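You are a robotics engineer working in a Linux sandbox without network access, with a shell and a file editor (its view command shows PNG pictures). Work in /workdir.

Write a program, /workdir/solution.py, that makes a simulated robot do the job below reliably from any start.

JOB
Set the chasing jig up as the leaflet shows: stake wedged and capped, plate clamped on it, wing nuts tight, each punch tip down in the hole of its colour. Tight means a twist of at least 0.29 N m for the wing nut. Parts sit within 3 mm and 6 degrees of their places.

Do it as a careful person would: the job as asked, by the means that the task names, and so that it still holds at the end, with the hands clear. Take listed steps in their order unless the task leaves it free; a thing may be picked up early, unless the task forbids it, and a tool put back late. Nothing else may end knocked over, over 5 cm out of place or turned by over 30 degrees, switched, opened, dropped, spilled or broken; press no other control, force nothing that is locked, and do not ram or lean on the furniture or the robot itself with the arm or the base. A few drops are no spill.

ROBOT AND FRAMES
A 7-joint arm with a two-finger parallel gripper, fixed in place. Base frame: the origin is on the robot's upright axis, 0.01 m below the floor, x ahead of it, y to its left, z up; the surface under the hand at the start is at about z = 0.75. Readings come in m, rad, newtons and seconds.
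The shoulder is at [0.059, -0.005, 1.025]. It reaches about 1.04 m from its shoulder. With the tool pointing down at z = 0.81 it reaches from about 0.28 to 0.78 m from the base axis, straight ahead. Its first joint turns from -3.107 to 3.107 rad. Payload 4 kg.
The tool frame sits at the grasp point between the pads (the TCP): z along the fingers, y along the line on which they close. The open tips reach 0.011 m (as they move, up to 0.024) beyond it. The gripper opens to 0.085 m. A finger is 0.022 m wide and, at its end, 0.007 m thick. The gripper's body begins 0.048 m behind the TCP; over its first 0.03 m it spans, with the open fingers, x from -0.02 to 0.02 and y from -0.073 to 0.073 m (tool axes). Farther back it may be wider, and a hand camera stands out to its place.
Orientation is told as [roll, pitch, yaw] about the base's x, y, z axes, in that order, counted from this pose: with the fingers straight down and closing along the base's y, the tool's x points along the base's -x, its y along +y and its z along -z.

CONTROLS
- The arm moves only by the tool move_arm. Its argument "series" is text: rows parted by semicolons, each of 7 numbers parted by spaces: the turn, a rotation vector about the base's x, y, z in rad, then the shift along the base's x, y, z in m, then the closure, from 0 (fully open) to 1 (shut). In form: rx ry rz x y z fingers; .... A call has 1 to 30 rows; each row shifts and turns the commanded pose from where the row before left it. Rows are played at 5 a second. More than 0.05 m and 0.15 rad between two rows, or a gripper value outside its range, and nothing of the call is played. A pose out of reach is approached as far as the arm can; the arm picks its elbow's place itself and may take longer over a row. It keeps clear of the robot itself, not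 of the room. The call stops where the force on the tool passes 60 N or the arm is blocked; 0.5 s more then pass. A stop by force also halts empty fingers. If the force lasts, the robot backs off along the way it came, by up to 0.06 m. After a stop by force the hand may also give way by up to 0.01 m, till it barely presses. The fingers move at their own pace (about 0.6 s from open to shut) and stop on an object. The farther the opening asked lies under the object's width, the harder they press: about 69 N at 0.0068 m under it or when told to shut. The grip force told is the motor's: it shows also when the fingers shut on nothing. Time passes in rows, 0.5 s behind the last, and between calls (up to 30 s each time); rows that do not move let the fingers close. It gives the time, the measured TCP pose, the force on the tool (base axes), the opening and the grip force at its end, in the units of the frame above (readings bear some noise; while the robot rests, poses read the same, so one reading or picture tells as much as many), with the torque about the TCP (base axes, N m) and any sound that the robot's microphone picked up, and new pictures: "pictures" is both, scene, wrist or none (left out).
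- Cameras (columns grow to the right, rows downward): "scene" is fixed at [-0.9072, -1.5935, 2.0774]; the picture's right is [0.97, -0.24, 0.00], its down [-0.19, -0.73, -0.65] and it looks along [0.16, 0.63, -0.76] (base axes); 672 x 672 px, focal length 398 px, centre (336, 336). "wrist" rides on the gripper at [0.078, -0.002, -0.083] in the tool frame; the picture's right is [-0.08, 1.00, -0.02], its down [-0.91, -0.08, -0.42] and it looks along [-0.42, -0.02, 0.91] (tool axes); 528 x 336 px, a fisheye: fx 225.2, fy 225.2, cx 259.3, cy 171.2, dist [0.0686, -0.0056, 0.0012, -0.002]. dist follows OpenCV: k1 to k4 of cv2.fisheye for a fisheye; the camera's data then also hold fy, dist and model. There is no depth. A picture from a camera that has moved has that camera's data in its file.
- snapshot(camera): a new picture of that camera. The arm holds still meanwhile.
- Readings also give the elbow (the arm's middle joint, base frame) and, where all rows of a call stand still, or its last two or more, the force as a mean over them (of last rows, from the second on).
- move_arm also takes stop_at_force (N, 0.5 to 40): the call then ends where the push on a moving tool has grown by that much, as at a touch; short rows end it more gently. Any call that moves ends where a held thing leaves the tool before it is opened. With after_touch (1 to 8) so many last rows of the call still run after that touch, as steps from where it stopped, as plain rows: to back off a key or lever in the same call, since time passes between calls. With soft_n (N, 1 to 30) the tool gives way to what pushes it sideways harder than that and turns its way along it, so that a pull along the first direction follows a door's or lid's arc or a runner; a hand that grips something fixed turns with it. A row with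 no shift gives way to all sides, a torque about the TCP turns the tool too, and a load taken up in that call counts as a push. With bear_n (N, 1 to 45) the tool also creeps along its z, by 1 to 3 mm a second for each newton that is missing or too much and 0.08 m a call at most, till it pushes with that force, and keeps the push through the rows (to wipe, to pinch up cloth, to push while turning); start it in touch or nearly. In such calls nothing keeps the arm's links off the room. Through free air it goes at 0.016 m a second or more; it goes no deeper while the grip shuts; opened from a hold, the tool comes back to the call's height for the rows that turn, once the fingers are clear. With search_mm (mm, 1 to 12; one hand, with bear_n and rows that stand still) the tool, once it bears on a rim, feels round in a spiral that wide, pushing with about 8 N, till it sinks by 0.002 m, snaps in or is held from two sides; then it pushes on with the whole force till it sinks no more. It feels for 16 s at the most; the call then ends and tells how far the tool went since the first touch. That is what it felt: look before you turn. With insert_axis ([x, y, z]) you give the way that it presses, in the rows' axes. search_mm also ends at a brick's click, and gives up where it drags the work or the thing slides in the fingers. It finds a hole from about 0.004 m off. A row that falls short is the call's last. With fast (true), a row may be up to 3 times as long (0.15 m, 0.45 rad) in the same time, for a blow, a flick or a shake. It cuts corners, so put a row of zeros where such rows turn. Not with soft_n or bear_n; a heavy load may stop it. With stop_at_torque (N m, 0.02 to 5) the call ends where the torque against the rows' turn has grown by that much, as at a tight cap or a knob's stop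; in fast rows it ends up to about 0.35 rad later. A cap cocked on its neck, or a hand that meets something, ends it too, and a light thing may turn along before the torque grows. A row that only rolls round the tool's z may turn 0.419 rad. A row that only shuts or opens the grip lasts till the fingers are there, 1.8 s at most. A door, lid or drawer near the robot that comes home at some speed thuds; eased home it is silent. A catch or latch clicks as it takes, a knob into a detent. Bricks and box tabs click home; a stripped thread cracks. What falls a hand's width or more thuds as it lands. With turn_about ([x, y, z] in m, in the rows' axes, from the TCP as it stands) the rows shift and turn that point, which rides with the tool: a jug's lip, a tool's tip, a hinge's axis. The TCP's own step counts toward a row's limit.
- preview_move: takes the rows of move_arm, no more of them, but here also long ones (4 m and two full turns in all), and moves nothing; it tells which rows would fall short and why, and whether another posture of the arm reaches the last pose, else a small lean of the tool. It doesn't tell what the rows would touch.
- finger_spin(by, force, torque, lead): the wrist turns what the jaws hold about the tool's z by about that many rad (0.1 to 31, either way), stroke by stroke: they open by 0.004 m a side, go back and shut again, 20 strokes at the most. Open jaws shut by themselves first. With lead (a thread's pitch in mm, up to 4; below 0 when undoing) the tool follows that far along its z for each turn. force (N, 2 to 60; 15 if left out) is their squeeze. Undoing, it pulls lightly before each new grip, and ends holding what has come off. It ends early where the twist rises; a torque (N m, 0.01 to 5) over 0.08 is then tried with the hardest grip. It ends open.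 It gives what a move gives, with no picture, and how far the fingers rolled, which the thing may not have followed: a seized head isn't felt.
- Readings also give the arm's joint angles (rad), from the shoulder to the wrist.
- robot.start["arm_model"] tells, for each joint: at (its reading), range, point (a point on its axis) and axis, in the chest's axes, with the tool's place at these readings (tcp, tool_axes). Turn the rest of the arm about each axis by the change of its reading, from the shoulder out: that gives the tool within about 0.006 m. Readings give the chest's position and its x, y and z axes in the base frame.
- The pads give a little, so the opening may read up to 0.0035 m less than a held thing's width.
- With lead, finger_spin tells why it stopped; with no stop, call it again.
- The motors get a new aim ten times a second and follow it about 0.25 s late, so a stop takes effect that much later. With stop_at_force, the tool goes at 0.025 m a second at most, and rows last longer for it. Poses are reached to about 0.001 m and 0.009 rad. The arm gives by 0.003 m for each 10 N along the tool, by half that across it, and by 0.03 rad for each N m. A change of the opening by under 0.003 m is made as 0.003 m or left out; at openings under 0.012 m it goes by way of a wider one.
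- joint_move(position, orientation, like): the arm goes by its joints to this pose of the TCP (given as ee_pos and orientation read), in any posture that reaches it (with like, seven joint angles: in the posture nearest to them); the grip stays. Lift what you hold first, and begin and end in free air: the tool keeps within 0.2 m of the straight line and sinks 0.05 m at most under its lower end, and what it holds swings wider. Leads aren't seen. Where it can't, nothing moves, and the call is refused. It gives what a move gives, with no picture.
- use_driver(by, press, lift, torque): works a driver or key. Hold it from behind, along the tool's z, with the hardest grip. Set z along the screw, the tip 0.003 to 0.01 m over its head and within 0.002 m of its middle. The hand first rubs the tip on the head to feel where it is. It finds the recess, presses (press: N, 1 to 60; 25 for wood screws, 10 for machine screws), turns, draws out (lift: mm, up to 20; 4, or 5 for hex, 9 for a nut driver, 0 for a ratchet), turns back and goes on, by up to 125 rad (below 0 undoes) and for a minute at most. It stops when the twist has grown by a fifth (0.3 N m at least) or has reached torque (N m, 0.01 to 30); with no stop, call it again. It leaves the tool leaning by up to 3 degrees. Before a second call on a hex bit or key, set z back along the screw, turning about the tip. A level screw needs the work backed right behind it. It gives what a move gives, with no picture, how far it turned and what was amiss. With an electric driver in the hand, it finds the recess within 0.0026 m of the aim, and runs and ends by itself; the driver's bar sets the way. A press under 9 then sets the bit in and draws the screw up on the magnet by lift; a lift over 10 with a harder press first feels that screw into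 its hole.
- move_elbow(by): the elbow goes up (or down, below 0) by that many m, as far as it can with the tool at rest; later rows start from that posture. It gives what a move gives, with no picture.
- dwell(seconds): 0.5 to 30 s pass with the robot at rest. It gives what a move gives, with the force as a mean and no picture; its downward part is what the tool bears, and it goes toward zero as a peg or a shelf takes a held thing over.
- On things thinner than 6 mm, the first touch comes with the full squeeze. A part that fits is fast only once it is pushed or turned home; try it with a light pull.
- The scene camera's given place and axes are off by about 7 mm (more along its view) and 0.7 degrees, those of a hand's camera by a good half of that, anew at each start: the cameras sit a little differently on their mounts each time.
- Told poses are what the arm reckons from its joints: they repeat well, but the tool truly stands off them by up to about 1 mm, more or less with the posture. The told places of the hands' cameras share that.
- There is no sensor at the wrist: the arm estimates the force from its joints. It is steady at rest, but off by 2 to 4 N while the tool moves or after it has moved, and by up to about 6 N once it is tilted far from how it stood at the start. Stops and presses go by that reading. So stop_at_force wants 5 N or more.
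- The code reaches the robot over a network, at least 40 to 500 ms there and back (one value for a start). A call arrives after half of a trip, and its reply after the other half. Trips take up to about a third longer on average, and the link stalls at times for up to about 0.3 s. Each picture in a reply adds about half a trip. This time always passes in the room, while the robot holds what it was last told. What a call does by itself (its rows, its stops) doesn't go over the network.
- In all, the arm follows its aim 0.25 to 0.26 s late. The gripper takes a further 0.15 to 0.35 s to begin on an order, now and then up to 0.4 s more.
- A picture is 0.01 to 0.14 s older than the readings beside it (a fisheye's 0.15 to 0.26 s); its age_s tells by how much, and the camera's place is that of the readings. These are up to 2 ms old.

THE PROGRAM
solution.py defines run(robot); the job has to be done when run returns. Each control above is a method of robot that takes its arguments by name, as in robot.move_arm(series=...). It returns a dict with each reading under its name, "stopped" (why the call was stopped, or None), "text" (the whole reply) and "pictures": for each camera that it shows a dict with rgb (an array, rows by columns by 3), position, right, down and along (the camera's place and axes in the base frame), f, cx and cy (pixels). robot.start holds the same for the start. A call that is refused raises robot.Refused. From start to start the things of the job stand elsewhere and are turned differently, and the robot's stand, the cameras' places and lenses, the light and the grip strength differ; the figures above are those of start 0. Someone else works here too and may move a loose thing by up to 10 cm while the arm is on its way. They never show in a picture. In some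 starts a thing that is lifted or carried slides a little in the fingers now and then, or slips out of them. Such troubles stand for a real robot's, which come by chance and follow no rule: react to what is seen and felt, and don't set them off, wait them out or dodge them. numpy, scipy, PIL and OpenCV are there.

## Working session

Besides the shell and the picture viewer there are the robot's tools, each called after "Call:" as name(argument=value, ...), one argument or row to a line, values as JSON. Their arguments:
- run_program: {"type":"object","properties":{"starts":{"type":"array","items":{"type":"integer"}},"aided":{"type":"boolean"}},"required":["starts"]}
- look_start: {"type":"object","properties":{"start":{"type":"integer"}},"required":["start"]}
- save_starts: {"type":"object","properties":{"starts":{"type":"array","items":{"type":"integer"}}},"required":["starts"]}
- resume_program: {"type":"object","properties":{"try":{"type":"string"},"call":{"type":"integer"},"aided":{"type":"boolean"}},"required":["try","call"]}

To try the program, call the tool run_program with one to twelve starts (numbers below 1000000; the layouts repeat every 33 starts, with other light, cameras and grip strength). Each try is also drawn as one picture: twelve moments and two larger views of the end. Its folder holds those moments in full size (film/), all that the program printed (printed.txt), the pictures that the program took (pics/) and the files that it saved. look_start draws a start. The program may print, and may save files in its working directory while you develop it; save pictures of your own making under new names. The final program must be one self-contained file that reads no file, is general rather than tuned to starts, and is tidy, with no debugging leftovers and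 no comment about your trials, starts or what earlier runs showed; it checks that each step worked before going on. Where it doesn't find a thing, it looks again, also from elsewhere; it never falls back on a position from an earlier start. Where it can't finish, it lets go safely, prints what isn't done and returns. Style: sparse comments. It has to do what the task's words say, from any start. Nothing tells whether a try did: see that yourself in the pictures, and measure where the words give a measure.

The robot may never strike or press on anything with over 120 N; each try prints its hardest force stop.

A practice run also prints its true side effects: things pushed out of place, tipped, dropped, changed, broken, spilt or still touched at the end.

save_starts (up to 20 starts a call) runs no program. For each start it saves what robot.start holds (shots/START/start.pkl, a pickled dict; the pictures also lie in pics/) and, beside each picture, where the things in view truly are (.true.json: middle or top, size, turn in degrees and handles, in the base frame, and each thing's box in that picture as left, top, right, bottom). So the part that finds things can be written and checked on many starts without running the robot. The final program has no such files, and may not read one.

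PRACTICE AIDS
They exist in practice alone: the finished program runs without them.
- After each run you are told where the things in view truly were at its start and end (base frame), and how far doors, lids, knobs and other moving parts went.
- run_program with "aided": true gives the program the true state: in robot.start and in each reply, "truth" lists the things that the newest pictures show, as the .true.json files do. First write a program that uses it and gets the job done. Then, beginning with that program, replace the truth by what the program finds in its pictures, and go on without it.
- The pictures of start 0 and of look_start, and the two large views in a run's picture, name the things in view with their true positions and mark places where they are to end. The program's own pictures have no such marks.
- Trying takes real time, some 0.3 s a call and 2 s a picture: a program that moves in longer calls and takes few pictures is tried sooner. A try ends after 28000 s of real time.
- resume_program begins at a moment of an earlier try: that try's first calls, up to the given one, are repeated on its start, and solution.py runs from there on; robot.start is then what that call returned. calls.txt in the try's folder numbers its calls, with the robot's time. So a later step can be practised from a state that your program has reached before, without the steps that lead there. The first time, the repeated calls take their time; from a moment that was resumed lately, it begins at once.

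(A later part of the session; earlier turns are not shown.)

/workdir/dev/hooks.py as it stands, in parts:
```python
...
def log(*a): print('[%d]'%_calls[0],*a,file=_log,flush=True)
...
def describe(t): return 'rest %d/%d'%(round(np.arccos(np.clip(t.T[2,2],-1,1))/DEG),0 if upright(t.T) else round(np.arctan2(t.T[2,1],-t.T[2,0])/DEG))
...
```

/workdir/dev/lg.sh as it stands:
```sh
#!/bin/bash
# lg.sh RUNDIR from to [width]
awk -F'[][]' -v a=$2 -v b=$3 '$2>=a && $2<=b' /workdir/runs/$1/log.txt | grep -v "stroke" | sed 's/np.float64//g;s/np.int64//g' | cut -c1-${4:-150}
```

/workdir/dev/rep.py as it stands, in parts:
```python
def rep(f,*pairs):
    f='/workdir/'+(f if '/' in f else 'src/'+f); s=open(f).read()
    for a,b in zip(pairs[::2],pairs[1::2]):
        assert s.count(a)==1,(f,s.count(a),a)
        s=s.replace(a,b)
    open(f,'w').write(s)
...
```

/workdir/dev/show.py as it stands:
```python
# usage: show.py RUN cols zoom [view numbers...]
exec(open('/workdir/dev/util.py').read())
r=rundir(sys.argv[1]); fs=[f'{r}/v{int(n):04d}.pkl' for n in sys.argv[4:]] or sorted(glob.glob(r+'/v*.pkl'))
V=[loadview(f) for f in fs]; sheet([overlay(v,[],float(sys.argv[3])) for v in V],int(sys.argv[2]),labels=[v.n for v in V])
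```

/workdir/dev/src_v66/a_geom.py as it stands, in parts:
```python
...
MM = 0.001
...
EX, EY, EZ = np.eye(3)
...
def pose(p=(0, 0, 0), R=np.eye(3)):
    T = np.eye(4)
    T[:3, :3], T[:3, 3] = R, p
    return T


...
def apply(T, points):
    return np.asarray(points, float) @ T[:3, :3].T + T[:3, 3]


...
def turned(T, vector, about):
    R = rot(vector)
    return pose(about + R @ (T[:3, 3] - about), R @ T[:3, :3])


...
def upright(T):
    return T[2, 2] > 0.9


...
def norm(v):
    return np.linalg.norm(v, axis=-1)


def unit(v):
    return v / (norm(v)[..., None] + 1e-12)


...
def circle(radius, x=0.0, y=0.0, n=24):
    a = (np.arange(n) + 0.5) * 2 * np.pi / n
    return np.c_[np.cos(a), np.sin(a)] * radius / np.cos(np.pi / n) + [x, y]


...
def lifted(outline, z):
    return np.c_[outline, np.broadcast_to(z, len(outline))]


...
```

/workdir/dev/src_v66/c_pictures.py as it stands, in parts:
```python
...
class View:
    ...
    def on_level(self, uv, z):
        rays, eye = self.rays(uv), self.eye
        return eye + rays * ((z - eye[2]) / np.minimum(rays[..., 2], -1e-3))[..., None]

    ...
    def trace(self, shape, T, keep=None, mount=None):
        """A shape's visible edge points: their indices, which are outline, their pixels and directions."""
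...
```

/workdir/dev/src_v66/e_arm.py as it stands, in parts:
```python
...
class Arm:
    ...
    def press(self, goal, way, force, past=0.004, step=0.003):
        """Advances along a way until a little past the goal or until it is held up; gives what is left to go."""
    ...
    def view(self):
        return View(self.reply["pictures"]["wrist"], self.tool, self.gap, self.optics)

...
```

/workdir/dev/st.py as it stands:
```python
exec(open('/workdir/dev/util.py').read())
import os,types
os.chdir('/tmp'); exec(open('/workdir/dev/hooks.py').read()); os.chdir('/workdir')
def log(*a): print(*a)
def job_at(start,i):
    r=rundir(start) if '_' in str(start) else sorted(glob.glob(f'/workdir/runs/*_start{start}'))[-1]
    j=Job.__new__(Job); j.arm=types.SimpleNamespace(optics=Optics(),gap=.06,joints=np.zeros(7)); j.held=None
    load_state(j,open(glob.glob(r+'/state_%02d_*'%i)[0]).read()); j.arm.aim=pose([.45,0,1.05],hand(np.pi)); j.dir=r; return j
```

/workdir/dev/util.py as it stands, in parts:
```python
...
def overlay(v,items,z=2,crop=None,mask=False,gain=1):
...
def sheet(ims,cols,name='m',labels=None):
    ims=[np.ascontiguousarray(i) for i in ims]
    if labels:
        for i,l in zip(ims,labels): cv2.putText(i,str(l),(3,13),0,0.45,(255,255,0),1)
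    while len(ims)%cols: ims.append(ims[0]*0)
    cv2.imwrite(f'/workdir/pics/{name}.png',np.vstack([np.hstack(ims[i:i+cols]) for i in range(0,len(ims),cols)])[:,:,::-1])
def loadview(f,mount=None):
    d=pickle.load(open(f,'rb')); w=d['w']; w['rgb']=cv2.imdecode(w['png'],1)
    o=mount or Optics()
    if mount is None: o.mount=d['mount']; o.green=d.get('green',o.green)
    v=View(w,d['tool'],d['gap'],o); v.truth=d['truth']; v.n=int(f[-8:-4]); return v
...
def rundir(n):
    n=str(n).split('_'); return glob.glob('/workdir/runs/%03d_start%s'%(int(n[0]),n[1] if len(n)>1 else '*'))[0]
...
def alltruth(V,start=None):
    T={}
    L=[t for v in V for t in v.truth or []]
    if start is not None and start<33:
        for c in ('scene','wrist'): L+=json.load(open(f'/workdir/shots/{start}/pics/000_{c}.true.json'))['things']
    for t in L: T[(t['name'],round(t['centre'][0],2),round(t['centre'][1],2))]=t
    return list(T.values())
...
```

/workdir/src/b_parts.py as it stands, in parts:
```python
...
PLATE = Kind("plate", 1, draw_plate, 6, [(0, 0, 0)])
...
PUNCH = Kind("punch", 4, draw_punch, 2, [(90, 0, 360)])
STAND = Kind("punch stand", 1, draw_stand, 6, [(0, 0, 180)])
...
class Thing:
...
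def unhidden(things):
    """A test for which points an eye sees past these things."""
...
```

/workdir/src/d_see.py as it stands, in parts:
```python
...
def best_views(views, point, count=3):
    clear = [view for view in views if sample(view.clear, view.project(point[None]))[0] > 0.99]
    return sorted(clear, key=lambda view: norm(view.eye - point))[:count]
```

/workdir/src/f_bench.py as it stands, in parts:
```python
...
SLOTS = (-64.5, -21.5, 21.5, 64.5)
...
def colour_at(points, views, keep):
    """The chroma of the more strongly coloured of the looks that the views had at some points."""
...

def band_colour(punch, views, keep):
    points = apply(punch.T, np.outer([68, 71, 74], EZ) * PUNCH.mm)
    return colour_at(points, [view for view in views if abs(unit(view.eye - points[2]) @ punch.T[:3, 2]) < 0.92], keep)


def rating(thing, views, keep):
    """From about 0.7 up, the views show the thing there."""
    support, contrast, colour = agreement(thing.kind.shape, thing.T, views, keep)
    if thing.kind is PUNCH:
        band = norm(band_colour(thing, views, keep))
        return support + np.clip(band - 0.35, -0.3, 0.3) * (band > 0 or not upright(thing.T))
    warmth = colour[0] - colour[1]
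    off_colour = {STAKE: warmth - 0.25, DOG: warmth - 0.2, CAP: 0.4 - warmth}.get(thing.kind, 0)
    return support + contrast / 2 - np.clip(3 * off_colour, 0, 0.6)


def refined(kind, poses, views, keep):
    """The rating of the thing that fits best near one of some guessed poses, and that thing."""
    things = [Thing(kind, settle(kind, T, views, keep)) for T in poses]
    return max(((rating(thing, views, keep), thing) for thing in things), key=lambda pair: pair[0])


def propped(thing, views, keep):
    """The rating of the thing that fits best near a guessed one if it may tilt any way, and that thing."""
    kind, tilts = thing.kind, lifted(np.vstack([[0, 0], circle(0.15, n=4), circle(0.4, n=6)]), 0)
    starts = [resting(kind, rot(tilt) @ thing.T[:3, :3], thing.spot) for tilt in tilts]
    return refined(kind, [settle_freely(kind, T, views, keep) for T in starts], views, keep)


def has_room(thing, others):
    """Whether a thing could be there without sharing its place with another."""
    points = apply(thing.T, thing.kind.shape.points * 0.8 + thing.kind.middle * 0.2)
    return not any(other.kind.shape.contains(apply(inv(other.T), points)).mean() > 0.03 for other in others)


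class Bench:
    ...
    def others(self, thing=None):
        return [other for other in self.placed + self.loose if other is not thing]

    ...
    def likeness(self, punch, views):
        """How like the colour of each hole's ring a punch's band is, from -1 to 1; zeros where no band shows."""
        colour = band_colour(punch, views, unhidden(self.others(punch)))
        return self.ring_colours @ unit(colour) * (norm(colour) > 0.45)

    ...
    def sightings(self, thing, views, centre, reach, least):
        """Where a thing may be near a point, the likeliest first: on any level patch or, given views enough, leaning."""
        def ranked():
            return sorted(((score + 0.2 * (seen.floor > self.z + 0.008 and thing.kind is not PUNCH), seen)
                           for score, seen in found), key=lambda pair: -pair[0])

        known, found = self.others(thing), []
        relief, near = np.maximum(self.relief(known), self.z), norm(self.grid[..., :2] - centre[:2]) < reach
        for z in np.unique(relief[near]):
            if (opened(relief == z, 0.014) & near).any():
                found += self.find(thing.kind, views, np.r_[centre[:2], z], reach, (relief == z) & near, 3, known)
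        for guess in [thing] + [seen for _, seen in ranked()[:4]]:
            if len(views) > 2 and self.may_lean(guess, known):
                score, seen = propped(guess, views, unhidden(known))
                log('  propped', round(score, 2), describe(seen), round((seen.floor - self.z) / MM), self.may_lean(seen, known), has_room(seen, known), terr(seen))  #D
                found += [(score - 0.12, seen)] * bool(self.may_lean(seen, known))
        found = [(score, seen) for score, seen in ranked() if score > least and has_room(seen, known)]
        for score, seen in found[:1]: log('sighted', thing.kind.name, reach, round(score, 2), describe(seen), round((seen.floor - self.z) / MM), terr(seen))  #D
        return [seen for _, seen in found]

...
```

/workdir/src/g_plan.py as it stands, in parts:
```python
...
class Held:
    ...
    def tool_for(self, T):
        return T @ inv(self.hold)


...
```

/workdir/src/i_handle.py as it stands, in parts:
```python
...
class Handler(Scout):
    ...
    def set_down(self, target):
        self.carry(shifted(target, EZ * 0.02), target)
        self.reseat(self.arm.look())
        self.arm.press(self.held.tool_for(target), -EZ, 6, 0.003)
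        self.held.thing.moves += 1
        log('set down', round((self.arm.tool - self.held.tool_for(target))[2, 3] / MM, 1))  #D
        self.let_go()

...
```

```bash
cd /workdir && dev/lg.sh 078_start3074 842 964 190 | grep -v "propped" | head -40; sed -n 834,842p runs/078_start3074/trace.txt | cut -c1-330; python3 dev/show.py 78_3074 3 1 821 827 835 842 845 847
```

```text
[842] TROUBLE the wing nut is not where it was
[845] sighted wing nut 0.16 0.8 rest 0/0 0 | err [ 0.4 -0.2 -0.1] yaw 0.2 tilt 0 
[847] sighted wing nut 0.04 0.78 rest 0/0 0 | err [ 0.5 -0.  -0.1] yaw -0.4 tilt 0 
[865] stock [('plate', (1.19)), ('keeper', (1.06)), ('punch stand', (1.02)), ('punch', (2)), ('punch', (1)), ('punch', (0)), ('punch', (3)), ('cap', 0.46), ('wing nut', (0.81)), ('wing nut',
[867] sighted wing nut 0.04 1.08 rest 90/0 0 | err [0.3 0.3 0.3] yaw -3.4 tilt 90 
[871]   alike [('rest 90/17', (1.01)), ('rest 90/1', (0.93)), ('rest 90/-16', (0.71))]
[871]   slant rest 90/17 | err [ 0.1 -0.3  0.3] yaw -1.0 tilt 90 
[871] plan wing nut inf
[871]   detour righted 7.99
[874] hover wing nut 0.84 [ 0.  -0.2  0. ] | err [ 0.1 -0.5  0.3] yaw 0.5 tilt 90 
[878] touch -2.2 [-0.1  0.1  0. ]
[879] gripped wing nut 1.2 48.8 lean 0
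[880] ref [0.4 1.4 0. ] | err [ 0.6 -0.3  1.5] yaw 0.8 tilt 90 
[888] reseat wing nut 1.51 1.52 [-0.2 -0.3 -0.5] [ 0.1  1.2 -0. ] | err [0.9 0.3 0.4] yaw 3.3 tilt 24  gap 1.2
[889] set down -3.2
[894] TROUBLE the wing nut is not where it was
[897] sighted wing nut 0.16 0.89 rest 0/0 0 | err [-0.2 -0.5 -0.1] yaw -0.4 tilt 0 
[899] sighted wing nut 0.04 0.84 rest 0/0 0 | err [-0.2 -0.2 -0.1] yaw 0.3 tilt 0 
[904] sighted wing nut 0.04 0.68 rest 0/0 19 
[906] sighted wing nut 0.04 0.6 rest 0/0 19 
[908] sighted wing nut 0.04 0.71 rest 90/0 19 
[910]   alike [('rest 90/0', (0.27)), ('rest 90/-17', (0.27)), ('rest 90/17', (0.22))]
[910]   slant rest 90/0 
[910] plan wing nut inf
[910]   detour righted 3.22
[913] hover wing nut 0.35 [-2.6  0.9 -0. ] 
[913] TROUBLE the wing nut is not where it was
[916] sighted wing nut 0.16 0.69 rest 90/17 19 
[918] sighted wing nut 0.04 0.64 rest 90/-17 19 
[920] sighted wing nut 0.04 0.67 rest 180/0 19 
[922] sighted wing nut 0.04 0.71 rest 90/-17 19 
[924]   alike [('rest 90/-17', (0.31)), ('rest 90/17', (0.29)), ('rest 121/0', (0.25))]
[924]   slant rest 90/-17 
[924] plan wing nut inf
[924]   detour righted 5.73
[928] hover wing nut -0.05 [-0.8 -0.6  0. ] 
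[928] TROUBLE the wing nut is not where it was
[931] sighted wing nut 0.16 0.78 rest 180/0 19 
[933] sighted wing nut 0.04 0.66 rest 180/0 19 
[935] sighted wing nut 0.04 0.79 rest 0/0 19 | err [495.4 630.4  21. ] yaw 40.0 tilt 90 
834 move_arm {'n': 1, 'd': [0.0, 0.0, -12.5], 'g': 26.9} -> ee_pos=[0.2644, -0.4888, 0.7928] orientation=[0.0, 0.976, 1.287] ft_force=[-0.3, 0.3, -0.6] torque=[-0.18, 0.06, 0.28] finger_gap=0.04 grip_force=48.6 joint angles=[-0.988, 0.974, -0.368, 2.105, 1.962, 1.208, -2.899] joints allow=[0.175, -6.283]
835 move_arm {'pictures': 'wrist', 'n': 1, 'd': [0.0, 0.0, 0.0], 'g': 26.9} -> ee_pos=[0.2642, -0.4888, 0.7932] orientation=[0.0, 0.974, 1.285] ft_force=[-0.4, 0.1, -0.4] mean force=[-0.26, 0.15, -0.43] torque=[-0.14, 0.05, 0.28] finger_gap=0.04 grip_force=48.7 joint angles=[-0.99, 0.972, -0.368, 2.105, 1.962, 1.208, -2.899] joi
836 move_arm {'stop_at_force': 6, 'n': 8, 'd': [0.0, 0.0, -23.0], 'g': 26.9} -> stopped=stopped in row 8: the held thing left the tool; the commanded pose is now the measured one ee_pos=[0.2643, -0.4896, 0.7697] orientation=[0.0, 0.977, 1.286] ft_force=[0.6, 1.1, -0.9] torque=[-0.2, 0.27, 0.18] finger_gap=0.0272 grip_force=0.1 j
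837 move_arm {'n': 1, 'd': [0.0, 0.0, 0.0], 'g': 38.2} -> ee_pos=[0.2644, -0.4893, 0.7696] orientation=[0.0, 0.978, 1.284] ft_force=[0.4, 1.3, -0.9] mean force=[0.58, 1.23, -0.91] torque=[-0.21, 0.25, 0.22] finger_gap=0.0384 grip_force=0.1 joint angles=[-0.979, 1.037, -0.351, 2.089, 1.997, 1.227, -2.946] joints allow=[0.524, -6.
838 move_arm {'n': 3, 'd': [0.0, 0.0, 40.0], 'g': 38.2} -> ee_pos=[0.2647, -0.4895, 0.8097] orientation=[-0.002, 0.978, 1.284] ft_force=[0.7, -0.2, -0.6] torque=[-0.01, 0.12, 0.08] finger_gap=0.0384 grip_force=0.0 joint angles=[-0.991, 0.929, -0.372, 2.108, 1.936, 1.19, -2.864] joints allow=[0.175, -6.283]
839 move_arm {'n': 1, 'd': [0.0, 0.0, 20.0], 'g': 38.2} -> ee_pos=[0.2642, -0.4894, 0.8295] orientation=[0.0, 0.978, 1.286] ft_force=[0.7, -0.5, -1.1] torque=[-0.16, 0.17, -0.01] finger_gap=0.0384 grip_force=0.1 joint angles=[-0.997, 0.873, -0.382, 2.117, 1.902, 1.173, -2.819] joints allow=[0.349, -6.283]
840 joint_move {'position': [0.17999225004001054, -0.5060602324148796, 0.8386912202361119], 'orientation': [-0.16934871062950657, 0.8880388458577726, 0.22178122866306227], 'like': [-0.9844505990822366, 0.9287939165605682, -0.19099999999999995, 1.5637006852667141, 1.0647445213248472, 1.2964130293833551, -2.6579401504032187]} -> e
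841 joint_move {'position': [0.3168416312401861, -0.4987293893644983, 0.8375931669246277], 'orientation': [-2.7755575615628914e-17, 0.34906585039886595, -0.26179938779914935], 'like': [-0.9719011981644733, 0.9845878331211364, 8.530271884450733e-17, 1.0104013705334283, 0.2274890426496945, 1.4198260587667102, -2.4968803008064375]}
842 move_arm {'pictures': 'wrist', 'n': 1, 'd': [0.0, 0.0, 0.0], 'g': 38.2} -> ee_pos=[0.3163, -0.4991, 0.838] orientation=[0.0, 0.349, -0.262] ft_force=[1.2, -0.4, -0.5] mean force=[1.04, -0.54, -0.61] torque=[0.07, 0.3, -0.01] finger_gap=0.0384 grip_force=0.0 joint angles=[-0.955, 0.983, 0.047, 1.012, 0.192, 1.415, -2.471] joi
```

```bash
cd /workdir && cat > /tmp/sd.py <<'E'
import re,glob,sys,numpy as np,pickle
for d in sorted(glob.glob('/workdir/runs/*')):
    if int(d.split('/')[-1][:3])<59: continue
    try: L=open(d+'/log.txt').read().splitlines(); T={int(l.split()[0]):l for l in open(d+'/trace.txt') if l[0].isdigit()}
    except: continue
    out=[]
    for i,l in enumerate(L):
        m=re.search(r'\[(\d+)\] set down (\S+)',l)
        if m and any('reseat wing' in x for x in L[i-2:i]):
            n=int(m.group(1)); left=any('left the tool' in T[k] for k in (n,n-1)); 
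            nxt=next((x for x in L[i+1:] if 'slant' in x or 'TROUBLE' in x or 'plan' in x),'')
            s=[x for x in L[i+1:i+4] if 'sighted' in x or 'slant' in x]
            out.append(m.group(2)+('L' if left else '')+('G' if 'TROUBLE' in nxt else '' if s and 'rest 0/0' in s[-1] else 's'))
    if out: print(d[-13:],*out)
E
python3 /tmp/sd.py
```

```text
059_start3000 -0.6 -0.8 -0.3
059_start3001 0.3s 0.2 1.2s -0.9 -0.6
059_start3002 -0.2s 0.7 -2.2 -2.7
059_start3003 -1.0 -0.9
059_start3004 0.4s 0.8 -1.4 0.4
059_start3005 0.7s -0.1 -1.1
059_start3006 -0.5 0.5s -0.1 -2.0
059_start3007 0.0 -0.7
059_start3008 0.2s -1.6LG 0.2 -0.3
059_start3009 -1.7 -1.7 -1.0
059_start3010 0.1s -0.0 0.4 -1.5
061_start3012 0.0s -0.5 -0.4 0.1
061_start3013 -0.1s -0.2 0.3 -0.5
061_start3014 0.3s 0.4 -1.1 -2.3
061_start3015 -1.6 -0.1s 0.1 -0.9
061_start3016 0.1s 1.9 -2.1
061_start3017 -1.6 -1.5 -1.3
061_start3018 -0.9 -0.8 -0.6
061_start3019 0.7s 0.0 -0.3 -2.1
061_start3020 0.2s 0.3 0.2G 0.4s -0.6 0.2s -0.7
061_start3021 0.0 -1.3 -1.2
063_start3022 -0.6 -1.1
063_start3023 0.3 -1.7 0.7s 0.5
063_start3024 0.1s -2.7LG -3.1L 0.8
063_start3025 -0.6 -0.5 -0.8
063_start3026 -0.2 0.6s 0.4 0.3s 1.5
063_start3027 0.4s -0.2 -1.5 -1.2
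063_start3028 -1.4 -1.8 -1.0
063_start3029 -0.1 0.2 0.2s -0.9
063_start3030 -0.3 -0.8 -0.3
063_start3031 -1.7 0.2 -0.6
063_start3032 0.1s 1.5 -0.9 -0.9
064_start3033 -0.4 -0.9 0.1
064_start3034 -0.6 0.2s -0.1 -0.2
064_start3035 0.4s -0.3 -2.2 0.4
064_start3036 -1.3 0.6 -0.7
064_start3037 0.4 1.2
064_start3038 -1.6 0.3 -1.4
064_start3039 -1.3 0.6s 0.1 -1.1
064_start3040 0.1s 0.2 1.3s -0.6
064_start3041 0.2s 1.2 0.7 -0.9
064_start3042 -0.6 -1.5 -0.2
064_start3043 0.2s 0.2 0.0 -1.1
064_start3057 -0.2s 0.4 -1.4 -2.1
065_start3044 -1.1 -2.2 0.0s 0.4
065_start3045 0.7s -0.8 -0.1 0.1
065_start3046 0.3s 0.5 -0.5 -0.8
065_start3047 -1.4s -0.3 -1.9 -1.9
065_start3048 0.2 -0.0s 0.0 -0.7
065_start3049 -1.7 0.1 0.1
065_start3050 -0.4 1.1s -0.1 -0.2
065_start3051 -0.2 -1.7 -0.2
065_start3052 0.3s -0.2 -0.2s 0.9G -1.5
065_start3053 0.0s 1.5 -0.2G 1.2
065_start3054 -0.3 -1.2 -0.2
065_start3055 0.4s 0.7 -1.3 0.2s 0.1
077_start3065 1.8s -0.0s 1.6
078_start3071 -0.2 0.8 0.5 1.1
078_start3072 -3.6LG 0.8s -3.6LG -0.1s -0.3s -0.1
078_start3074 1.3s -3.1LG -3.2LG
```

```bash
cd /workdir && dev/lg.sh 078_start3072 320 400 130 | grep -v "stock" | head -30; echo; dev/lg.sh 078_start3073 215 300 130 | grep -v stock | head -40
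```

```text
[326] INJECT plate 0.92
[326] TROUBLE injected
[327] DROPPED plate at [0.2705 0.3986 0.2323] from [0.0784 0.471 ]
[327] TROUBLE the plate is not where it was
[341]   propped 1.15 rest 15/0 1 True False | err [-0.8 -0.5 -0.5] yaw -26.0 tilt 15 
[341]   propped 0.36 rest 31/117 18 True False | err [ 205.5 -184.1   28.8] yaw -28.9 tilt 15 
[341]   propped 0.26 rest 11/0 127 True True | err [ 113.9 -129.2  121.5] yaw -26.1 tilt 15 
[346]   propped 1.15 rest 15/0 1 True False | err [-0.8 -0.5 -0.5] yaw -26.0 tilt 15 
[346]   propped 0.34 rest 21/0 19 True False | err [ 215.2 -169.8   22. ] yaw -28.6 tilt 15 
[346]   propped 0.21 rest 24/0 117 True True | err [  96.6 -120.8  122.4] yaw -24.3 tilt 15 
[385] TROUBLE the plate is not where it was

[217] INJECT wedge 0.76
[217] TROUBLE injected
[218] DROPPED wedge at [0.4419 0.2983 0.231 ] from [0.564  0.5331]
[218] TROUBLE the wedge is not where it was
[223] sighted wedge 0.16 1.04 rest 90/90 18 | err [-1.  -1.   5.4] yaw 34.4 tilt 96 
[227] sighted wedge 0.04 0.76 rest 0/0 18 | err [-1.2 -4.8  9.2] yaw 32.4 tilt 96 
[233]   propped 0.62 rest 96/91 21 False True | err [-0.6 -0.2  9.8] yaw 33.2 tilt 96 
[233]   propped 0.9 rest 98/80 2 True True | err [ 0.5 -0.  -0.3] yaw 30.6 tilt 96 
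[233]   propped 0.64 rest 82/99 2 True True | err [-1.4 -4.1  0.4] yaw 35.2 tilt 96 
[233] sighted wedge 0.04 0.78 rest 98/80 2 | err [ 0.5 -0.  -0.3] yaw 30.6 tilt 96 
[240]   propped 0.91 rest 100/80 2 True True | err [ 0.6 -0.2 -0.4] yaw 30.4 tilt 96 
[240] sighted wedge 0.04 0.79 rest 100/80 2 | err [ 0.6 -0.2 -0.4] yaw 30.4 tilt 96 
[240]   alike [('rest 90/90', (0.42)), ('rest 0/0', (0.37)), ('rest 0/0', (0.34))]
[240]   slant rest 100/80 | err [ 0.6 -0.2 -0.4] yaw 30.4 tilt 96 
[240] plan wedge inf
[245] dragged wedge -8.3 [ 0. 60.  0.] lean 0 [ 0.2 -3.4  9.5]
[249] sighted wedge 0.16 0.83 rest 90/90 23 | err [ -27.2 -174.7   10.2] yaw -23.9 tilt 96 
[252] sighted wedge 0.04 0.84 rest 90/90 23 | err [ -32.9 -185.3   10.2] yaw -28.6 tilt 96 
[256]   propped 0.68 rest 77/93 11 True False | err [ -28.1 -167.9    3.1] yaw -25.0 tilt 96 
[256]   propped 0.52 rest 39/91 20 True False | err [ -31.2 -164.6   13.2] yaw -27.1 tilt 96 
[256]   propped 0.59 rest 114/88 16 True False | err [ -31.3 -181.4    4.2] yaw -28.9 tilt 96 
[256]   propped 0.55 rest 6/0 19 True False | err [ -32.5 -169.7   15. ] yaw -24.3 tilt 96 
[256]   propped 0.61 rest 88/90 15 True False | err [ -28.6 -175.4    2. ] yaw -24.2 tilt 96 
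[256] sighted wedge 0.04 0.67 rest 90/90 23 | err [ -32.9 -182.3   10.2] yaw -28.6 tilt 96 
[258] sighted wedge 0.04 0.93 rest 0/0 23 | err [ -33.4 -166.2   14. ] yaw -24.1 tilt 96 
[265]   propped 0.55 rest 75/91 17 True False | err [ -32.2 -181.3    7.7] yaw -28.7 tilt 96 
[265]   propped 0.4 rest 102/90 19 True False | err [ -28.1 -163.8    7.2] yaw -23.6 tilt 96 
[265]   propped 0.55 rest 16/0 19 True False | err [ -30.9 -167.3   11. ] yaw -24.2 tilt 96 
[265]   propped 0.47 rest 13/0 15 True False | err [ -31.4 -167.7   11.8] yaw -24.1 tilt 96 
[265]   propped 0.49 rest 76/90 19 True False | err [ -32.8 -170.5    7.9] yaw -28.3 tilt 96 
[267] sighted wedge 0.04 0.78 rest 90/90 23 | err [ -31.8 -186.3   10.2] yaw -28.5 tilt 96 
[273]   propped 1.08 rest 10/0 6 True False | err [ -33.2 -159.9   -1.9] yaw -24.1 tilt 96 
[273]   propped 1.33 rest 99/90 6 True False | err [ -30.1 -159.6   -6.1] yaw -24.2 tilt 96 
[273]   propped 1.32 rest 81/91 5 True False | err [ -34.8 -160.4   -5.4] yaw -28.6 tilt 96 
[273]   propped 1.34 rest 21/0 -4 False False | err [ -30.5 -169.8   -7. ] yaw -23.2 tilt 96 
[273]   propped 0.36 rest 25/0 -12 False False | err [ -36.3 -177.4   -4.2] yaw -13.7 tilt 96 
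[278] sighted wedge 0.04 0.95 rest 0/0 23 | err [ -33.5 -165.4   14. ] yaw -24.1 tilt 96 
[284]   propped 0.56 rest 75/91 17 True False | err [ -32.1 -185.     7.4] yaw -28.8 tilt 96 
[284]   propped 0.39 rest 102/90 18 True False | err [ -27.2 -183.6    6.6] yaw -23.6 tilt 96 
[284]   propped 0.56 rest 75/91 17 True False | err [ -32.1 -185.     7.4] yaw -28.8 tilt 96 
```

```bash
cd /workdir && dev/lg.sh 078_start3069 346 450 130 | grep -v "stock" | head -40; echo; dev/lg.sh 078_start3069 796 900 130 | grep -v stock | head -40
```

```text
[348] INJECT dog 0.96
[348] TROUBLE injected
[349] DROPPED dog at [0.6552 0.0037 0.1915] from [ 0.4501 -0.1831]
[349] TROUBLE the dog is not where it was
[352] sighted dog 0.16 0.96 rest 0/0 23 | err [-0.3  1.1  0.1] yaw -0.6 tilt 180 
[355] sighted dog 0.04 0.99 rest 0/0 23 | err [-0.2  1.2  0.1] yaw -0.8 tilt 180 
[357] sighted dog 0.04 1.01 rest 0/0 23 | err [-0.3  0.9  0.1] yaw -0.8 tilt 180 
[357] plan dog inf
[364] dragged dog -0.6 [106.  28.   0.] lean 0 [ 0.4 -1.4  0. ]
[369] sighted dog 0.16 0.64 rest 0/0 0 | err [  3.6   5.3 -16.8] yaw 21.6 tilt 129 
[378]   propped 0.43 rest 16/0 4 True False | err [-1.3  0.8 -7.3] yaw 14.3 tilt 129 
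[378]   propped 0.58 rest 38/-80 0 True False | err [ 0.6  0.5 -9.2] yaw 6.1 tilt 129 
[378]   propped 0.56 rest 29/6 7 True True | err [-1.   0.2  1.4] yaw 2.5 tilt 129 
[378]   propped 0.47 rest 88/68 1 True True | err [  0.6 -40.5  -1.6] yaw 31.7 tilt 129 
[378]   propped 0.45 rest 94/116 -3 True True | err [ -0.  -36.5  -8.9] yaw 32.2 tilt 129 
[386] sighted dog 0.16 0.68 rest 0/0 0 | err [  2.4   2.5 -16.8] yaw 19.2 tilt 129 
[390]   propped 0.78 rest 17/0 -3 True False | err [  2.2   1.9 -13.8] yaw 18.5 tilt 129 
[390]   propped 0.77 rest 18/0 -4 False False | err [  3.8   2.5 -17.1] yaw 5.6 tilt 129 
[390]   propped 0.76 rest 157/80 1 True False | err [  1.5  -0.4 -10.5] yaw 10.5 tilt 129 
[390]   propped 0.47 rest 86/86 -2 True False | err [-14.4  73.7 -11.2] yaw 31.1 tilt 129 
[390] sighted dog 0.16 0.6 rest 0/0 0 | err [  4.5   1.5 -16.8] yaw 27.2 tilt 129 
[392]   propped 0.5 rest 91/86 20 True False | err [ 16.2 120.   27. ] yaw -37.7 tilt 0 
[392]   propped 0.47 rest 97/94 19 True False | err [-80.1 -91.1   8.8] yaw 33.0 tilt 129 
[392]   propped 0.44 rest 92/88 22 True False | err [-78.  -91.3  11.6] yaw 33.0 tilt 129 
[392]   propped 0.48 rest 89/104 19 True False | err [ 12.2 119.8  28.2] yaw -37.2 tilt 0 
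[392] sighted dog 0.16 0.67 rest 90/90 23 | err [-79.6 -91.5  11.6] yaw 33.1 tilt 129 
[398]   propped 0.0 rest 90/90 3 True False | err [-77.8 -82.8  -8.1] yaw 32.2 tilt 129 
[398]   propped 0.86 rest 120/80 -19 False False | err [ 23.2 124.9  -8.6] yaw -39.3 tilt 0 
[398]   propped 0.68 rest 60/93 -16 False False | err [ 29.6 125.3  -8.9] yaw -39.1 tilt 0 
[406]   propped 0.0 rest 89/90 2 True False | err [ 18.1 129.4   8.3] yaw -39.0 tilt 0 
[406]   propped 0.24 rest 95/97 -21 False False | err [-28.  127.2 -12.7] yaw -36.8 tilt 0 
[406]   propped 0.6 rest 110/88 -18 False False | err [-28.7 122.  -10.5] yaw -38.8 tilt 0 
[406]   propped 0.65 rest 98/90 -2 True False | err [ 35.6 121.5   4.6] yaw -34.4 tilt 0 
[427] TROUBLE the dog is not where it was
[429] sighted dog 0.16 0.65 rest 0/0 0 | err [  2.3   1.2 -16.8] yaw 20.1 tilt 129 
[438]   propped 0.32 rest 15/0 -2 True False | err [  0.6   2.5 -14.7] yaw 21.9 tilt 129 
[438]   propped 0.56 rest 29/7 7 True True | err [-1.1  0.2  1.4] yaw 1.2 tilt 129 
[438]   propped 0.59 rest 10/0 1 True False | err [  1.3   1.3 -11.4] yaw 6.2 tilt 129 
[438]   propped 0.47 rest 88/78 8 True True | err [  0.4 -40.8   2. ] yaw 32.8 tilt 129 
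[438]   propped 0.48 rest 67/93 -4 False False | err [ -4.5 -43.1 -13.6] yaw 30.5 tilt 129 

[798] INJECT punch 0.96
[798] TROUBLE injected
[799] DROPPED punch at [ 0.6163 -0.114   0.1799] from [ 0.6735 -0.2448]
[799] TROUBLE the punch is not where it was
[802] sighted punch 0.16 0.86 rest 90/0 23 | err [0.9 1.1 0.1] yaw -0.7 tilt 90 gre
[804] sighted punch 0.04 0.67 rest 90/0 23 | err [-0.3  0.5  0.1] yaw 0.4 tilt 90 gre
[812]   propped 0.76 rest 90/28 22 True True | err [ 0.3  0.4 -0.3] yaw 0.4 tilt 90 gre
[812]   propped 0.76 rest 91/-13 22 True True | err [ 0.3  0.3 -0. ] yaw 0.2 tilt 90 gre
[812]   propped 0.44 rest 89/-1 21 True False | err [ 3.4 -2.8 -1.8] yaw -3.0 tilt 90 gre
[812] sighted punch 0.04 0.77 rest 90/0 23 | err [0.5 0.2 0.1] yaw 0.4 tilt 90 gre
[816] sighted punch 0.04 0.83 rest 90/0 23 | err [0.3 0.5 0.1] yaw -0.0 tilt 90 gre
[824]   propped 0.76 rest 89/7 22 True True | err [ 0.4  0.5 -0.5] yaw -0.1 tilt 90 gre
[824]   propped 0.75 rest 89/7 22 True True | err [ 0.4  0.5 -0.5] yaw -0.0 tilt 90 gre
[824]   propped 0.47 rest 95/-26 20 True False | err [ 5.7 -4.6  0.8] yaw -3.3 tilt 90 gre
[824] sighted punch 0.04 0.75 rest 90/0 23 | err [0.4 0.4 0.1] yaw -0.2 tilt 90 gre
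[824] plan punch inf
[826] no way True stopped in row 3: the held thing left the tool; the commanded pose is now the measured one
[826] TROUBLE the way was not free
[855]   propped 0.72 rest 90/-22 23 True True | err [0.6 0.1 0.2] yaw 0.0 tilt 90 gre
[855]   propped 0.72 rest 90/25 23 True True | err [0.6 0.1 0.3] yaw 0.0 tilt 90 gre
[855]   propped 0.36 rest 93/-11 20 True False | err [ 6.  -2.1  0. ] yaw 1.7 tilt 90 gre
[855] TROUBLE the punch is not where it was
[859] sighted punch 0.16 0.62 rest 90/0 113 | err [-30.7  36.   90. ] yaw -13.3 tilt 90 gre
[865]   propped 0.69 rest 87/11 109 True False | err [-31.2  34.9  87.8] yaw -11.2 tilt 90 gre
[865]   propped 0.55 rest 89/-12 113 True True | err [-31.5  36.2  90.5] yaw -5.4 tilt 90 gre
[865]   propped 0.66 rest 88/9 110 True False | err [-27.2  42.8  87.6] yaw -3.9 tilt 90 gre
[865]   propped 0.31 rest 117/17 122 True True | err [  7.7  41.3 120.2] yaw -39.5 tilt 90 gre
[868] sighted punch 0.16 0.61 rest 90/0 113 | err [-25.8  47.   90. ] yaw -0.8 tilt 90 gre
[870]   propped 0.69 rest 90/22 19 True False | err [ 0.5  0.4 -3.2] yaw -0.1 tilt 90 gre
[870]   propped 0.68 rest 107/17 115 True False | err [-74.1 136.8 105.6] yaw 9.7 tilt 90 gre
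[870]   propped 0.64 rest 79/27 19 True True | err [-51.6 108.7 -40.9] yaw -34.3 tilt 0 red
[870]   propped 0.61 rest 90/28 25 True False | err [-31.  97. -38.] yaw -33.3 tilt 0 red
[870]   propped 0.24 rest 112/8 -8 False False | err [ 65.3  17.6 -13.5] yaw 24.5 tilt 90 gre
[870] sighted punch 0.16 0.73 rest 90/0 130 | err [-64.6 132.3 106.8] yaw 15.9 tilt 90 gre
[876]   propped 0.56 rest 96/-3 121 True True 
[885]   propped 0.18 rest 67/20 24 False True | err [-57.2 110.8 -25.8] yaw 42.4 tilt 0 red
[890]   propped 0.81 rest 85/6 23 True True | err [0.6 0.2 1.9] yaw 0.4 tilt 90 gre
[890]   propped 0.8 rest 80/10 20 True False | err [0.  0.4 1.3] yaw 0.4 tilt 90 gre
[890]   propped 0.68 rest 107/17 115 True False | err [-74.1 136.8 105.6] yaw 9.7 tilt 90 gre
[890]   propped 0.59 rest 71/-4 103 True False | err [-23.3  46.8  90.9] yaw 1.5 tilt 90 gre
```

```bash
cd /workdir && cat dev/util.py | head -60; cat > /tmp/b.py <<'E'
exec(open('/workdir/dev/st.py').read())
j=job_at('78_3072',6); b=j.bench
ns=sorted(int(f[-8:-4]) for f in glob.glob(j.dir+'/v*.pkl')); ns=[n for n in ns if 327<n<=346]; print(ns)
V=[loadview(j.dir+'/v%04d.pkl'%n) for n in ns]
th=[t for t in b.loose if t.kind is PLATE][0]; th.T=pose([0.198,0.521,b.z]); known=b.others(th)
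s,seen=propped(th,V,unhidden(known)); print(s,[(o.kind.name,o.middle) for o in known if not has_room(seen,[o])])
print([(t['name'],t['centre']) for t in V[0].truth] if hasattr(V[0],'truth') else '')
sheet([overlay(v,[seen]+[o for o in known if not has_room(seen,[o])],1.2) for v in V[:2]],2)
E
python3 /tmp/b.py; dev/lg.sh 078_start3072 386 490 130 | grep -v "stock" | head -30
```

```text
import sys,glob,pickle,functools,time,json
for f in sorted(glob.glob('/workdir/src/[a-y]_*.py')): exec(compile(open(f).read(),f,'exec'))
np.set_printoptions(precision=4,suppress=True,linewidth=160)
def tool_of(d): return pose(d['ee_pos'],Rotation.from_euler('xyz',d['orientation']).as_matrix()@TOOL_DOWN)
def told(w):
    u,_,vt=np.linalg.svd(np.array([w['right'],w['down'],w['along']]).T); return pose(w['position'],u@vt)
def oldview(f,start,mount,gap=0.085):
    st=pickle.load(open(f'/workdir/shots/{start}/start.pkl','rb'))
    X=inv(told(st['pictures']['wrist']))@tool_of(st)
    w=pickle.load(open(f,'rb'))['pictures']['wrist']
    return View(w,told(w)@X,gap,mount)
def overlay(v,items,z=2,crop=None,mask=False,gain=1):
    im=np.clip(v.rgb*gain,0,255).astype(np.uint8)
    x0=y0=0
    if crop is not None:
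        c,h=crop; c=v.project(c); x0=int(np.clip(c[0]-h,0,528-2*h)); y0=int(np.clip(c[1]-h,0,336-2*h)); im=im[y0:y0+2*h,x0:x0+2*h]
    im=cv2.resize(im,None,fx=z,fy=z,interpolation=cv2.INTER_CUBIC)
    for sh,T,s in items:
        i,_=sh.visible(apply(inv(T),v.eye)/s)
        for u in v.project(apply(T,sh.points[i]*s)):
            cv2.circle(im,tuple(np.round(((u-[x0,y0]+.5)*z-.5)*8).astype(int)),7,(0,255,255),-1,cv2.LINE_AA,3)
    if mask:
        cs,_=cv2.findContours((v.clear>0).astype(np.uint8),cv2.RETR_LIST,cv2.CHAIN_APPROX_NONE)
        cv2.polylines(im,[((c-[x0,y0]+.5)*z).astype(np.int32) for c in cs],True,(255,0,255))
    return np.ascontiguousarray(im[::-1,::-1])
def sheet(ims,cols,name='m',labels=None):
    ims=[np.ascontiguousarray(i) for i in ims]
    if labels:
        for i,l in zip(ims,labels): cv2.putText(i,str(l),(3,13),0,0.45,(255,255,0),1)
    while len(ims)%cols: ims.append(ims[0]*0)
    cv2.imwrite(f'/workdir/pics/{name}.png',np.vstack([np.hstack(ims[i:i+cols]) for i in range(0,len(ims),cols)])[:,:,::-1])
def loadview(f,mount=None):
    d=pickle.load(open(f,'rb')); w=d['w']; w['rgb']=cv2.imdecode(w['png'],1)
    o=mount or Optics()
    if mount is None: o.mount=d['mount']; o.green=d.get('green',o.green)
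    v=View(w,d['tool'],d['gap'],o); v.truth=d['truth']; v.n=int(f[-8:-4]); return v
def lastrun(k=1): return sorted(glob.glob('/workdir/runs/*'),key=lambda s:int(s.split('/')[-1].split('_')[0]))[-k]
def rundir(n):
    n=str(n).split('_'); return glob.glob('/workdir/runs/%03d_start%s'%(int(n[0]),n[1] if len(n)>1 else '*'))[0]
def ortho(v,T,half,px=400,grid=5,gain=1):
    g=(np.arange(px)-px/2+.5)/px*2*half
    X,Y=np.meshgrid(g,-g); P=apply(T,np.stack([X,Y,0*X],-1)*MM)
    im=np.clip(cv2.remap(v.rgb,v.project(P).astype(np.float32),None,cv2.INTER_CUBIC)*gain,0,255).astype(np.uint8)
    if grid:
      for x in np.arange(-(half//grid)*grid,half,grid):
        for y in np.arange(-(half//grid)*grid,half,grid):
            cv2.circle(im,(int(px/2+x*px/2/half),int(px/2-y*px/2/half)),2 if x==0 or y==0 else 1,(255,0,255) if x==0 or y==0 else (0,255,255),-1)
    return im
def alltruth(V,start=None):
    T={}
    L=[t for v in V for t in v.truth or []]
    if start is not None and start<33:
        for c in ('scene','wrist'): L+=json.load(open(f'/workdir/shots/{start}/pics/000_{c}.true.json'))['things']
    for t in L: T[(t['name'],round(t['centre'][0],2),round(t['centre'][1],2))]=t
    return list(T.values())
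def survey_run(r):
    mount=Optics(); V=[loadview(f,mount) for f in sorted(glob.glob(rundir(r)+'/v*.pkl'))]; JIG.resize(1)
    F=max([Fit(JIG.shape,[V[0]],sized_pose,g,[.02,.02,.003,.1,.1],[8,6,4,3]) for g in jig_guesses(V[0],.745)],key=lambda f:f.quality)
    F=Fit(JIG.shape,V,sized_pose,np.r_[F.x,np.zeros(6)],[.01,.01,.02,.05,.05]+[.004]*3+[.007]*3,[10,8,6,4,3,2,2],calibrate=True)
    mount.mount=F.x[5:]
[333, 337, 341, 346]
1.163033681334665 [('keeper', array([0.2677, 0.6026, 0.7539]))]
[('round steel stake', [0.301, 0.375, 0.808]), ('pale wedge', [0.287, 0.362, 0.786]), ('leather cap', [0.301, 0.378, 0.849]), ('fish scale plate', [0.198, 0.521, 0.759]), ('clamp dog', [0.556, 0.093, 0.739]), ('clamp dog', [0.632, 0.329, 0.739]), ('clamp dog', [0.54, -0.017, 0.739]), ('red banded punch', [0.623, 0.184, 0.79]), ('yellow banded punch', [0.558, 0.248, 0.79]), ('green banded punch', [0.525, 0.279, 0.79]), ('blue banded punch', [0.59, 0.216, 0.79]), ('wing nut', [0.333, 0.107, 0.742]), ('wing nut', [0.694, 0.229, 0.742]), ('wing nut', [0.645, -0.005, 0.742]), ('stake keeper', [0.272, 0.627, 0.754]), ('leaflet', [0.551, 0.621, 0.859])]
[414] TROUBLE the plate is not where it was
[443] TROUBLE the plate is not where it was
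[488] TROUBLE there is no place to look from
[490] FAILED lay_plate there is no place to look from [([0.033, 0.175, 0.025], 15)]
[490] ===== 7 centre the plate t 1427.1 cpu 375
[490] ===== 8 set dog 1 t 1427.1 cpu 375Traceback (most recent call last):
  File "/tmp/b.py", line 8, in <module>
    sheet([overlay(v,[seen]+[o for o in known if not has_room(seen,[o])],1.2) for v in V[:2]],2)
           ~~~~~~~^^^^^^^^^^^^^^^^^^^^^^^^^^^^^^^^^^^^^^^^^^^^^^^^^^^^^^^^^^^
  File "<string>", line 18, in overlay
TypeError: cannot unpack non-iterable Thing object
```

```bash
cd /workdir && cat > /tmp/b.py <<'E'
exec(open('/workdir/dev/st.py').read())
import re
def log(*a): pass
def shaft(p,views,keep):
    points = apply(p.T, np.outer([52, 55, 58], EZ) * PUNCH.mm)
    return colour_at(points, [view for view in views if abs(unit(view.eye - points[2]) @ p.T[:3, 2]) < 0.92], keep)
for st in range(3069,3075):
  L=open(rundir(f'78_{st}')+'/log.txt').read().splitlines(); step=0; done=0
  for l in L:
    m=re.search(r'===== (\d+)',l)
    if m: step=int(m.group(1)); j=None; done=0
    m=re.search(r'\[(\d+)\] sighted punch 0.16',l)
    if m and done<3:
        done+=1
        j=j or job_at(f'78_{st}',step); b=j.bench; n=int(m.group(1))
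        try: v=loadview(j.dir+'/v%04d.pkl'%n)
        except: continue
        th=[t for t in b.loose if t.hole==step-17]
        if not th: continue
        th=th[0]; c=v.on_level(v.centre+[0,-45],b.z); keep=unhidden(b.others(th))
        for s in b.sightings(th,[v],c,0.16,0.5)[:3]:
            bc=band_colour(s,[v],keep); sc=shaft(s,[v],keep); e=min([norm(np.array(t['centre'])-s.middle) for t in v.truth if 'banded' in t['name']] or [9])
            print(st,n,'TRUE ' if e<.012 else 'false',round(rating(s,[v],keep),2),'lev',round((s.floor-b.z)/MM),'band',round(norm(bc),2),'shaft',round(norm(sc),2),'diff',round(norm(bc-sc),2),'like',round(b.likeness(s,[v])[th.hole],2))
E
python3 /tmp/b.py; grep -h "\] punch " runs/06[3-5]*/log.txt | awk '{print $3}' | sort -n | awk '{a[NR]=$1} END{print NR,a[1],a[2],a[3],a[5],a[10],a[int(NR/4)],a[int(NR/2)]}'
```

```text
3069 591 TRUE  0.91 lev 0 band 0.95 shaft 0.2 diff 0.74 like 1.0
3069 659 TRUE  0.8 lev 0 band 0.61 shaft 0.35 diff 0.54 like 1.0
3069 673 TRUE  0.76 lev 0 band 0.53 shaft 0.34 diff 0.46 like 1.0
3069 709 TRUE  0.62 lev 0 band 0.35 shaft 0.31 diff 0.33 like 0.0
3069 802 TRUE  0.86 lev 23 band 0.82 shaft 0.43 diff 1.12 like 0.99
3069 859 false 0.6 lev 113 band 0.73 shaft 0.75 diff 0.05 like -0.09
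3069 859 false 0.54 lev 130 band 0.64 shaft 0.48 diff 0.16 like 0.05
3069 868 false 0.52 lev 130 band 0.47 shaft 0.4 diff 0.14 like -0.05
3070 663 TRUE  0.88 lev 0 band 1.08 shaft 0.36 diff 0.73 like 0.99
3070 744 TRUE  0.91 lev 0 band 0.81 shaft 0.35 diff 0.71 like 1.0
3071 951 TRUE  0.76 lev 0 band 0.91 shaft 0.36 diff 0.58 like 0.99
3071 951 false 0.6 lev 71 band 0.76 shaft 0.53 diff 0.61 like 0.44
3071 951 false 0.57 lev 23 band 0.38 shaft 0.35 diff 0.03 like 0.0
3071 1000 TRUE  0.75 lev 50 band 0.57 shaft 0.38 diff 0.5 like 1.0
3071 1000 false 0.58 lev 0 band 0.7 shaft 0.1 diff 0.6 like 0.99
3071 1052 TRUE  0.91 lev 0 band 1.04 shaft 0.4 diff 1.32 like 1.0
3072 1340 TRUE  0.94 lev 0 band 0.84 shaft 0.29 diff 0.56 like 1.0
3072 1393 false 0.53 lev 54 band 0.44 shaft 0.37 diff 0.08 like 0.0
3073 901 TRUE  1.02 lev 0 band 1.22 shaft 0.33 diff 0.9 like 0.98
3073 1059 TRUE  0.87 lev 0 band 0.89 shaft 0.31 diff 1.12 like 0.99
3074 984 TRUE  0.93 lev 0 band 1.02 shaft 0.33 diff 0.69 like 0.99
3074 984 false 0.54 lev 75 band 0.75 shaft 0.54 diff 1.05 like 0.07
3074 1102 TRUE  0.69 lev 0 band 0.4 shaft 0.33 diff 0.46 like 0.0
3074 1128 TRUE  0.54 lev 0 band 0.29 shaft 0.34 diff 0.42 like 0.0
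3074 1251 TRUE  0.94 lev 0 band 0.76 shaft 0.37 diff 0.86 like 1.0
137 0.62 0.83 0.85 0.89 0.91 0.96 1.0
```

```bash
cd /workdir && cp -r src dev/src_v78 && cat > /tmp/e.py <<'E'
exec(open('/workdir/dev/rep.py').read())
rep('f_bench.py','''def band_colour(punch, views, keep):
    points = apply(punch.T, np.outer([68, 71, 74], EZ) * PUNCH.mm)
''','''def band_colour(punch, views, keep, height=71):
    points = apply(punch.T, np.outer([height - 3, height, height + 3], EZ) * PUNCH.mm)
''','''        band = norm(band_colour(thing, views, keep))
        return support + np.clip(band - 0.35, -0.3, 0.3) * (band > 0 or not upright(thing.T))
''','''        band, shaft = band_colour(thing, views, keep), band_colour(thing, views, keep, 55)
        return support + (min(norm(band - shaft) - 0.25, 0.3) if band.any() else 0 if upright(thing.T) else -0.3)
''','''def has_room(thing, others):''','''def slotted(T, views, keep):
    """The rating of the punch that fits best in a slot of the stand, where it is free to lean, and that punch."""
    waist = apply(T, EZ * 24 * PUNCH.mm)
    straight = pose(waist - EZ * 24 * PUNCH.mm)
    score, punch = refined(PUNCH, [straight], views, keep)
    leaning = refined(PUNCH, [turned(straight, tilt, waist) for tilt in lifted(circle(0.15, n=10), 0)], views, keep)
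    return leaning if leaning[0] > score + 0.1 else (score, punch)


def has_room(thing, others):''',
'''        found = [(score, seen) for score, seen in ranked() if score > least and has_room(seen, known)]
''','''        # A falling plate may have shoved loose things aside.
        fixed = self.placed if thing.kind is PLATE else known
        found = [(score, seen) for score, seen in ranked() if score > least and has_room(seen, fixed)]
''')
rep('i_handle.py','''self.arm.press(self.held.tool_for(target), -EZ, 6, 0.003)''','''self.arm.press(self.held.tool_for(target), -EZ, 6, 0.0005)''')
E
python3 /tmp/e.py; cat > /tmp/b.py <<'E'
exec(open('/workdir/dev/st.py').read())
import re
for run,step,a,z in (('78_3072',19,1473,1489),('78_3072',20,1612,1627),('78_3072',20,1628,1644),('78_3070',20,886,902),('78_3070',2,20,45),('78_3072',2,20,45)):
    j=job_at(run,step); b=j.bench
    if step==2: z=int(glob.glob(j.dir+'/state_02*')[0].split('_')[-1][:-4]); a=z-16
    V=[loadview(f) for f in sorted(glob.glob(j.dir+'/v*.pkl')) if a<=int(f[-8:-4])<=z]
    TR=[t for t in alltruth(V) if 'banded' in t['name']]
    stand=[t for t in b.loose if t.kind is STAND][0]; b.loose=[t for t in b.loose if t.kind is not PUNCH]
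    stand.T=refined(STAND,[stand.T],best_views(V,stand.middle),unhidden(b.others(stand)))[1].T
    print(run,a)
    for x in SLOTS:
        p=Thing(PUNCH,stand.T @ pose(np.array([x, 0, 6]) * STAND.mm)); keep=unhidden(b.others()); t0=time.time()
        t=min(TR,key=lambda t:norm(t['centre']-p.middle)); near=best_views(V,p.middle,4)
        s,q=slotted(p.T,near,keep)
        print('  ',t['name'][:3] if norm(t['centre']-p.middle)<.02 else '---',t['tilt'],((t['centre']-p.middle)/MM).round(0),'up',round(rating(p,near,keep),2),b.likeness(p,V).max().round(2),'| fit',round(s,2),describe(q),((t['centre']-q.middle)/MM).round(0),b.likeness(q,V).max().round(2),round(time.time()-t0,1))
E
python3 /tmp/b.py
```

```text
78_3072 1473
   --- 9 [-31.  30.  -0.] up -0.04 -0.0 | fit -0.22 rest 0/0 [-30.  30.  -0.] -0.0 0.8
   blu 9 [ 2. -2. -0.] up 0.36 0.0 | fit 0.94 rest 9/0 [ 0. -1.  0.] 1.0 0.8
   --- 9 [-35.  31.  -0.] up -0.14 -0.0 | fit 0.06 rest 9/0 [-37.  31.   0.] -0.0 0.7
   gre 9 [-2. -1. -0.] up -0.12 0.96 | fit 0.95 rest 9/0 [-0.  0.  0.] 1.0 0.7
78_3072 1612
   --- 9 [-32.  30.  -0.] up -0.09 -0.0 | fit -0.19 rest 0/0 [-31.  31.  -0.] -0.0 0.6
   blu 9 [ 1. -2. -0.] up 0.39 0.0 | fit 0.94 rest 9/0 [-1. -0.  0.] 1.0 0.7
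   --- 9 [ 34. -33.  -0.] up -0.13 -0.0 | fit 0.01 rest 9/0 [ 33. -33.   0.] -0.0 0.6
   --- 0 [-73.  10.  19.] up -0.1 -0.0 | fit 0.16 rest 9/0 [-74.  11.  19.] -0.0 0.5
78_3072 1628
   --- 9 [-32.  30.  -0.] up -0.07 -0.0 | fit -0.08 rest 9/0 [-32.  29.   0.] -0.0 0.7
   blu 9 [ 1. -2. -0.] up 0.21 0.0 | fit 0.92 rest 9/0 [-0. -0.  0.] 1.0 0.7
   --- 9 [ 35. -33.  -0.] up -0.03 -0.0 | fit -0.11 rest 0/0 [ 34. -32.  -0.] -0.0 0.5
   --- 0 [-72.  10.  19.] up -0.03 -0.0 | fit 0.05 rest 9/0 [-72.  10.  19.] -0.0 0.4
78_3070 886
   --- 10 [-71. 107.  -1.] up 0.37 -0.0 | fit 0.37 rest 9/0 [-72. 103.  -1.] -0.0 0.4
   --- 10 [-48.  71.  -1.] up -0.17 -0.0 | fit 0.31 rest 9/0 [-47.  69.  -1.] -0.0 0.5
   --- 10 [-24.  36.  -1.] up -0.02 -0.0 | fit 0.36 rest 9/0 [-26.  36.  -1.] -0.0 0.5
   blu 10 [-1.  1. -1.] up 0.28 0.9 | fit 0.88 rest 9/0 [ 1. -1. -1.] 1.0 0.6
78_3070 19
   red 0 [-0.  1.  0.] up 0.78 0.98 | fit 0.78 rest 0/0 [0. 0. 0.] 0.98 0.7
   gre 0 [-0. -0.  0.] up 0.74 0.9 | fit 0.76 rest 0/0 [ 0. -0.  0.] 0.9 0.6
   yel 0 [ 1. -1.  0.] up 0.7 1.0 | fit 0.69 rest 0/0 [ 1. -0.  0.] 1.0 0.6
   blu 0 [ 1. -0.  0.] up 0.72 1.0 | fit 0.7 rest 0/0 [1. 0. 0.] 1.0 0.6
78_3072 16
   red 0 [ 0.  0. -0.] up 0.76 0.97 | fit 0.89 rest 9/0 [3. 2. 0.] 0.96 0.5
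   blu 0 [ 0.  0. -0.] up 0.88 0.99 | fit 0.87 rest 0/0 [-0.  0. -0.] 0.99 0.6
   yel 0 [ 1.  0. -0.] up 0.83 1.0 | fit 0.83 rest 0/0 [ 1.  0. -0.] 1.0 0.7
   gre 0 [ 1. -1. -0.] up 0.83 0.99 | fit 0.85 rest 0/0 [ 0. -0. -0.] 0.99 0.7
```

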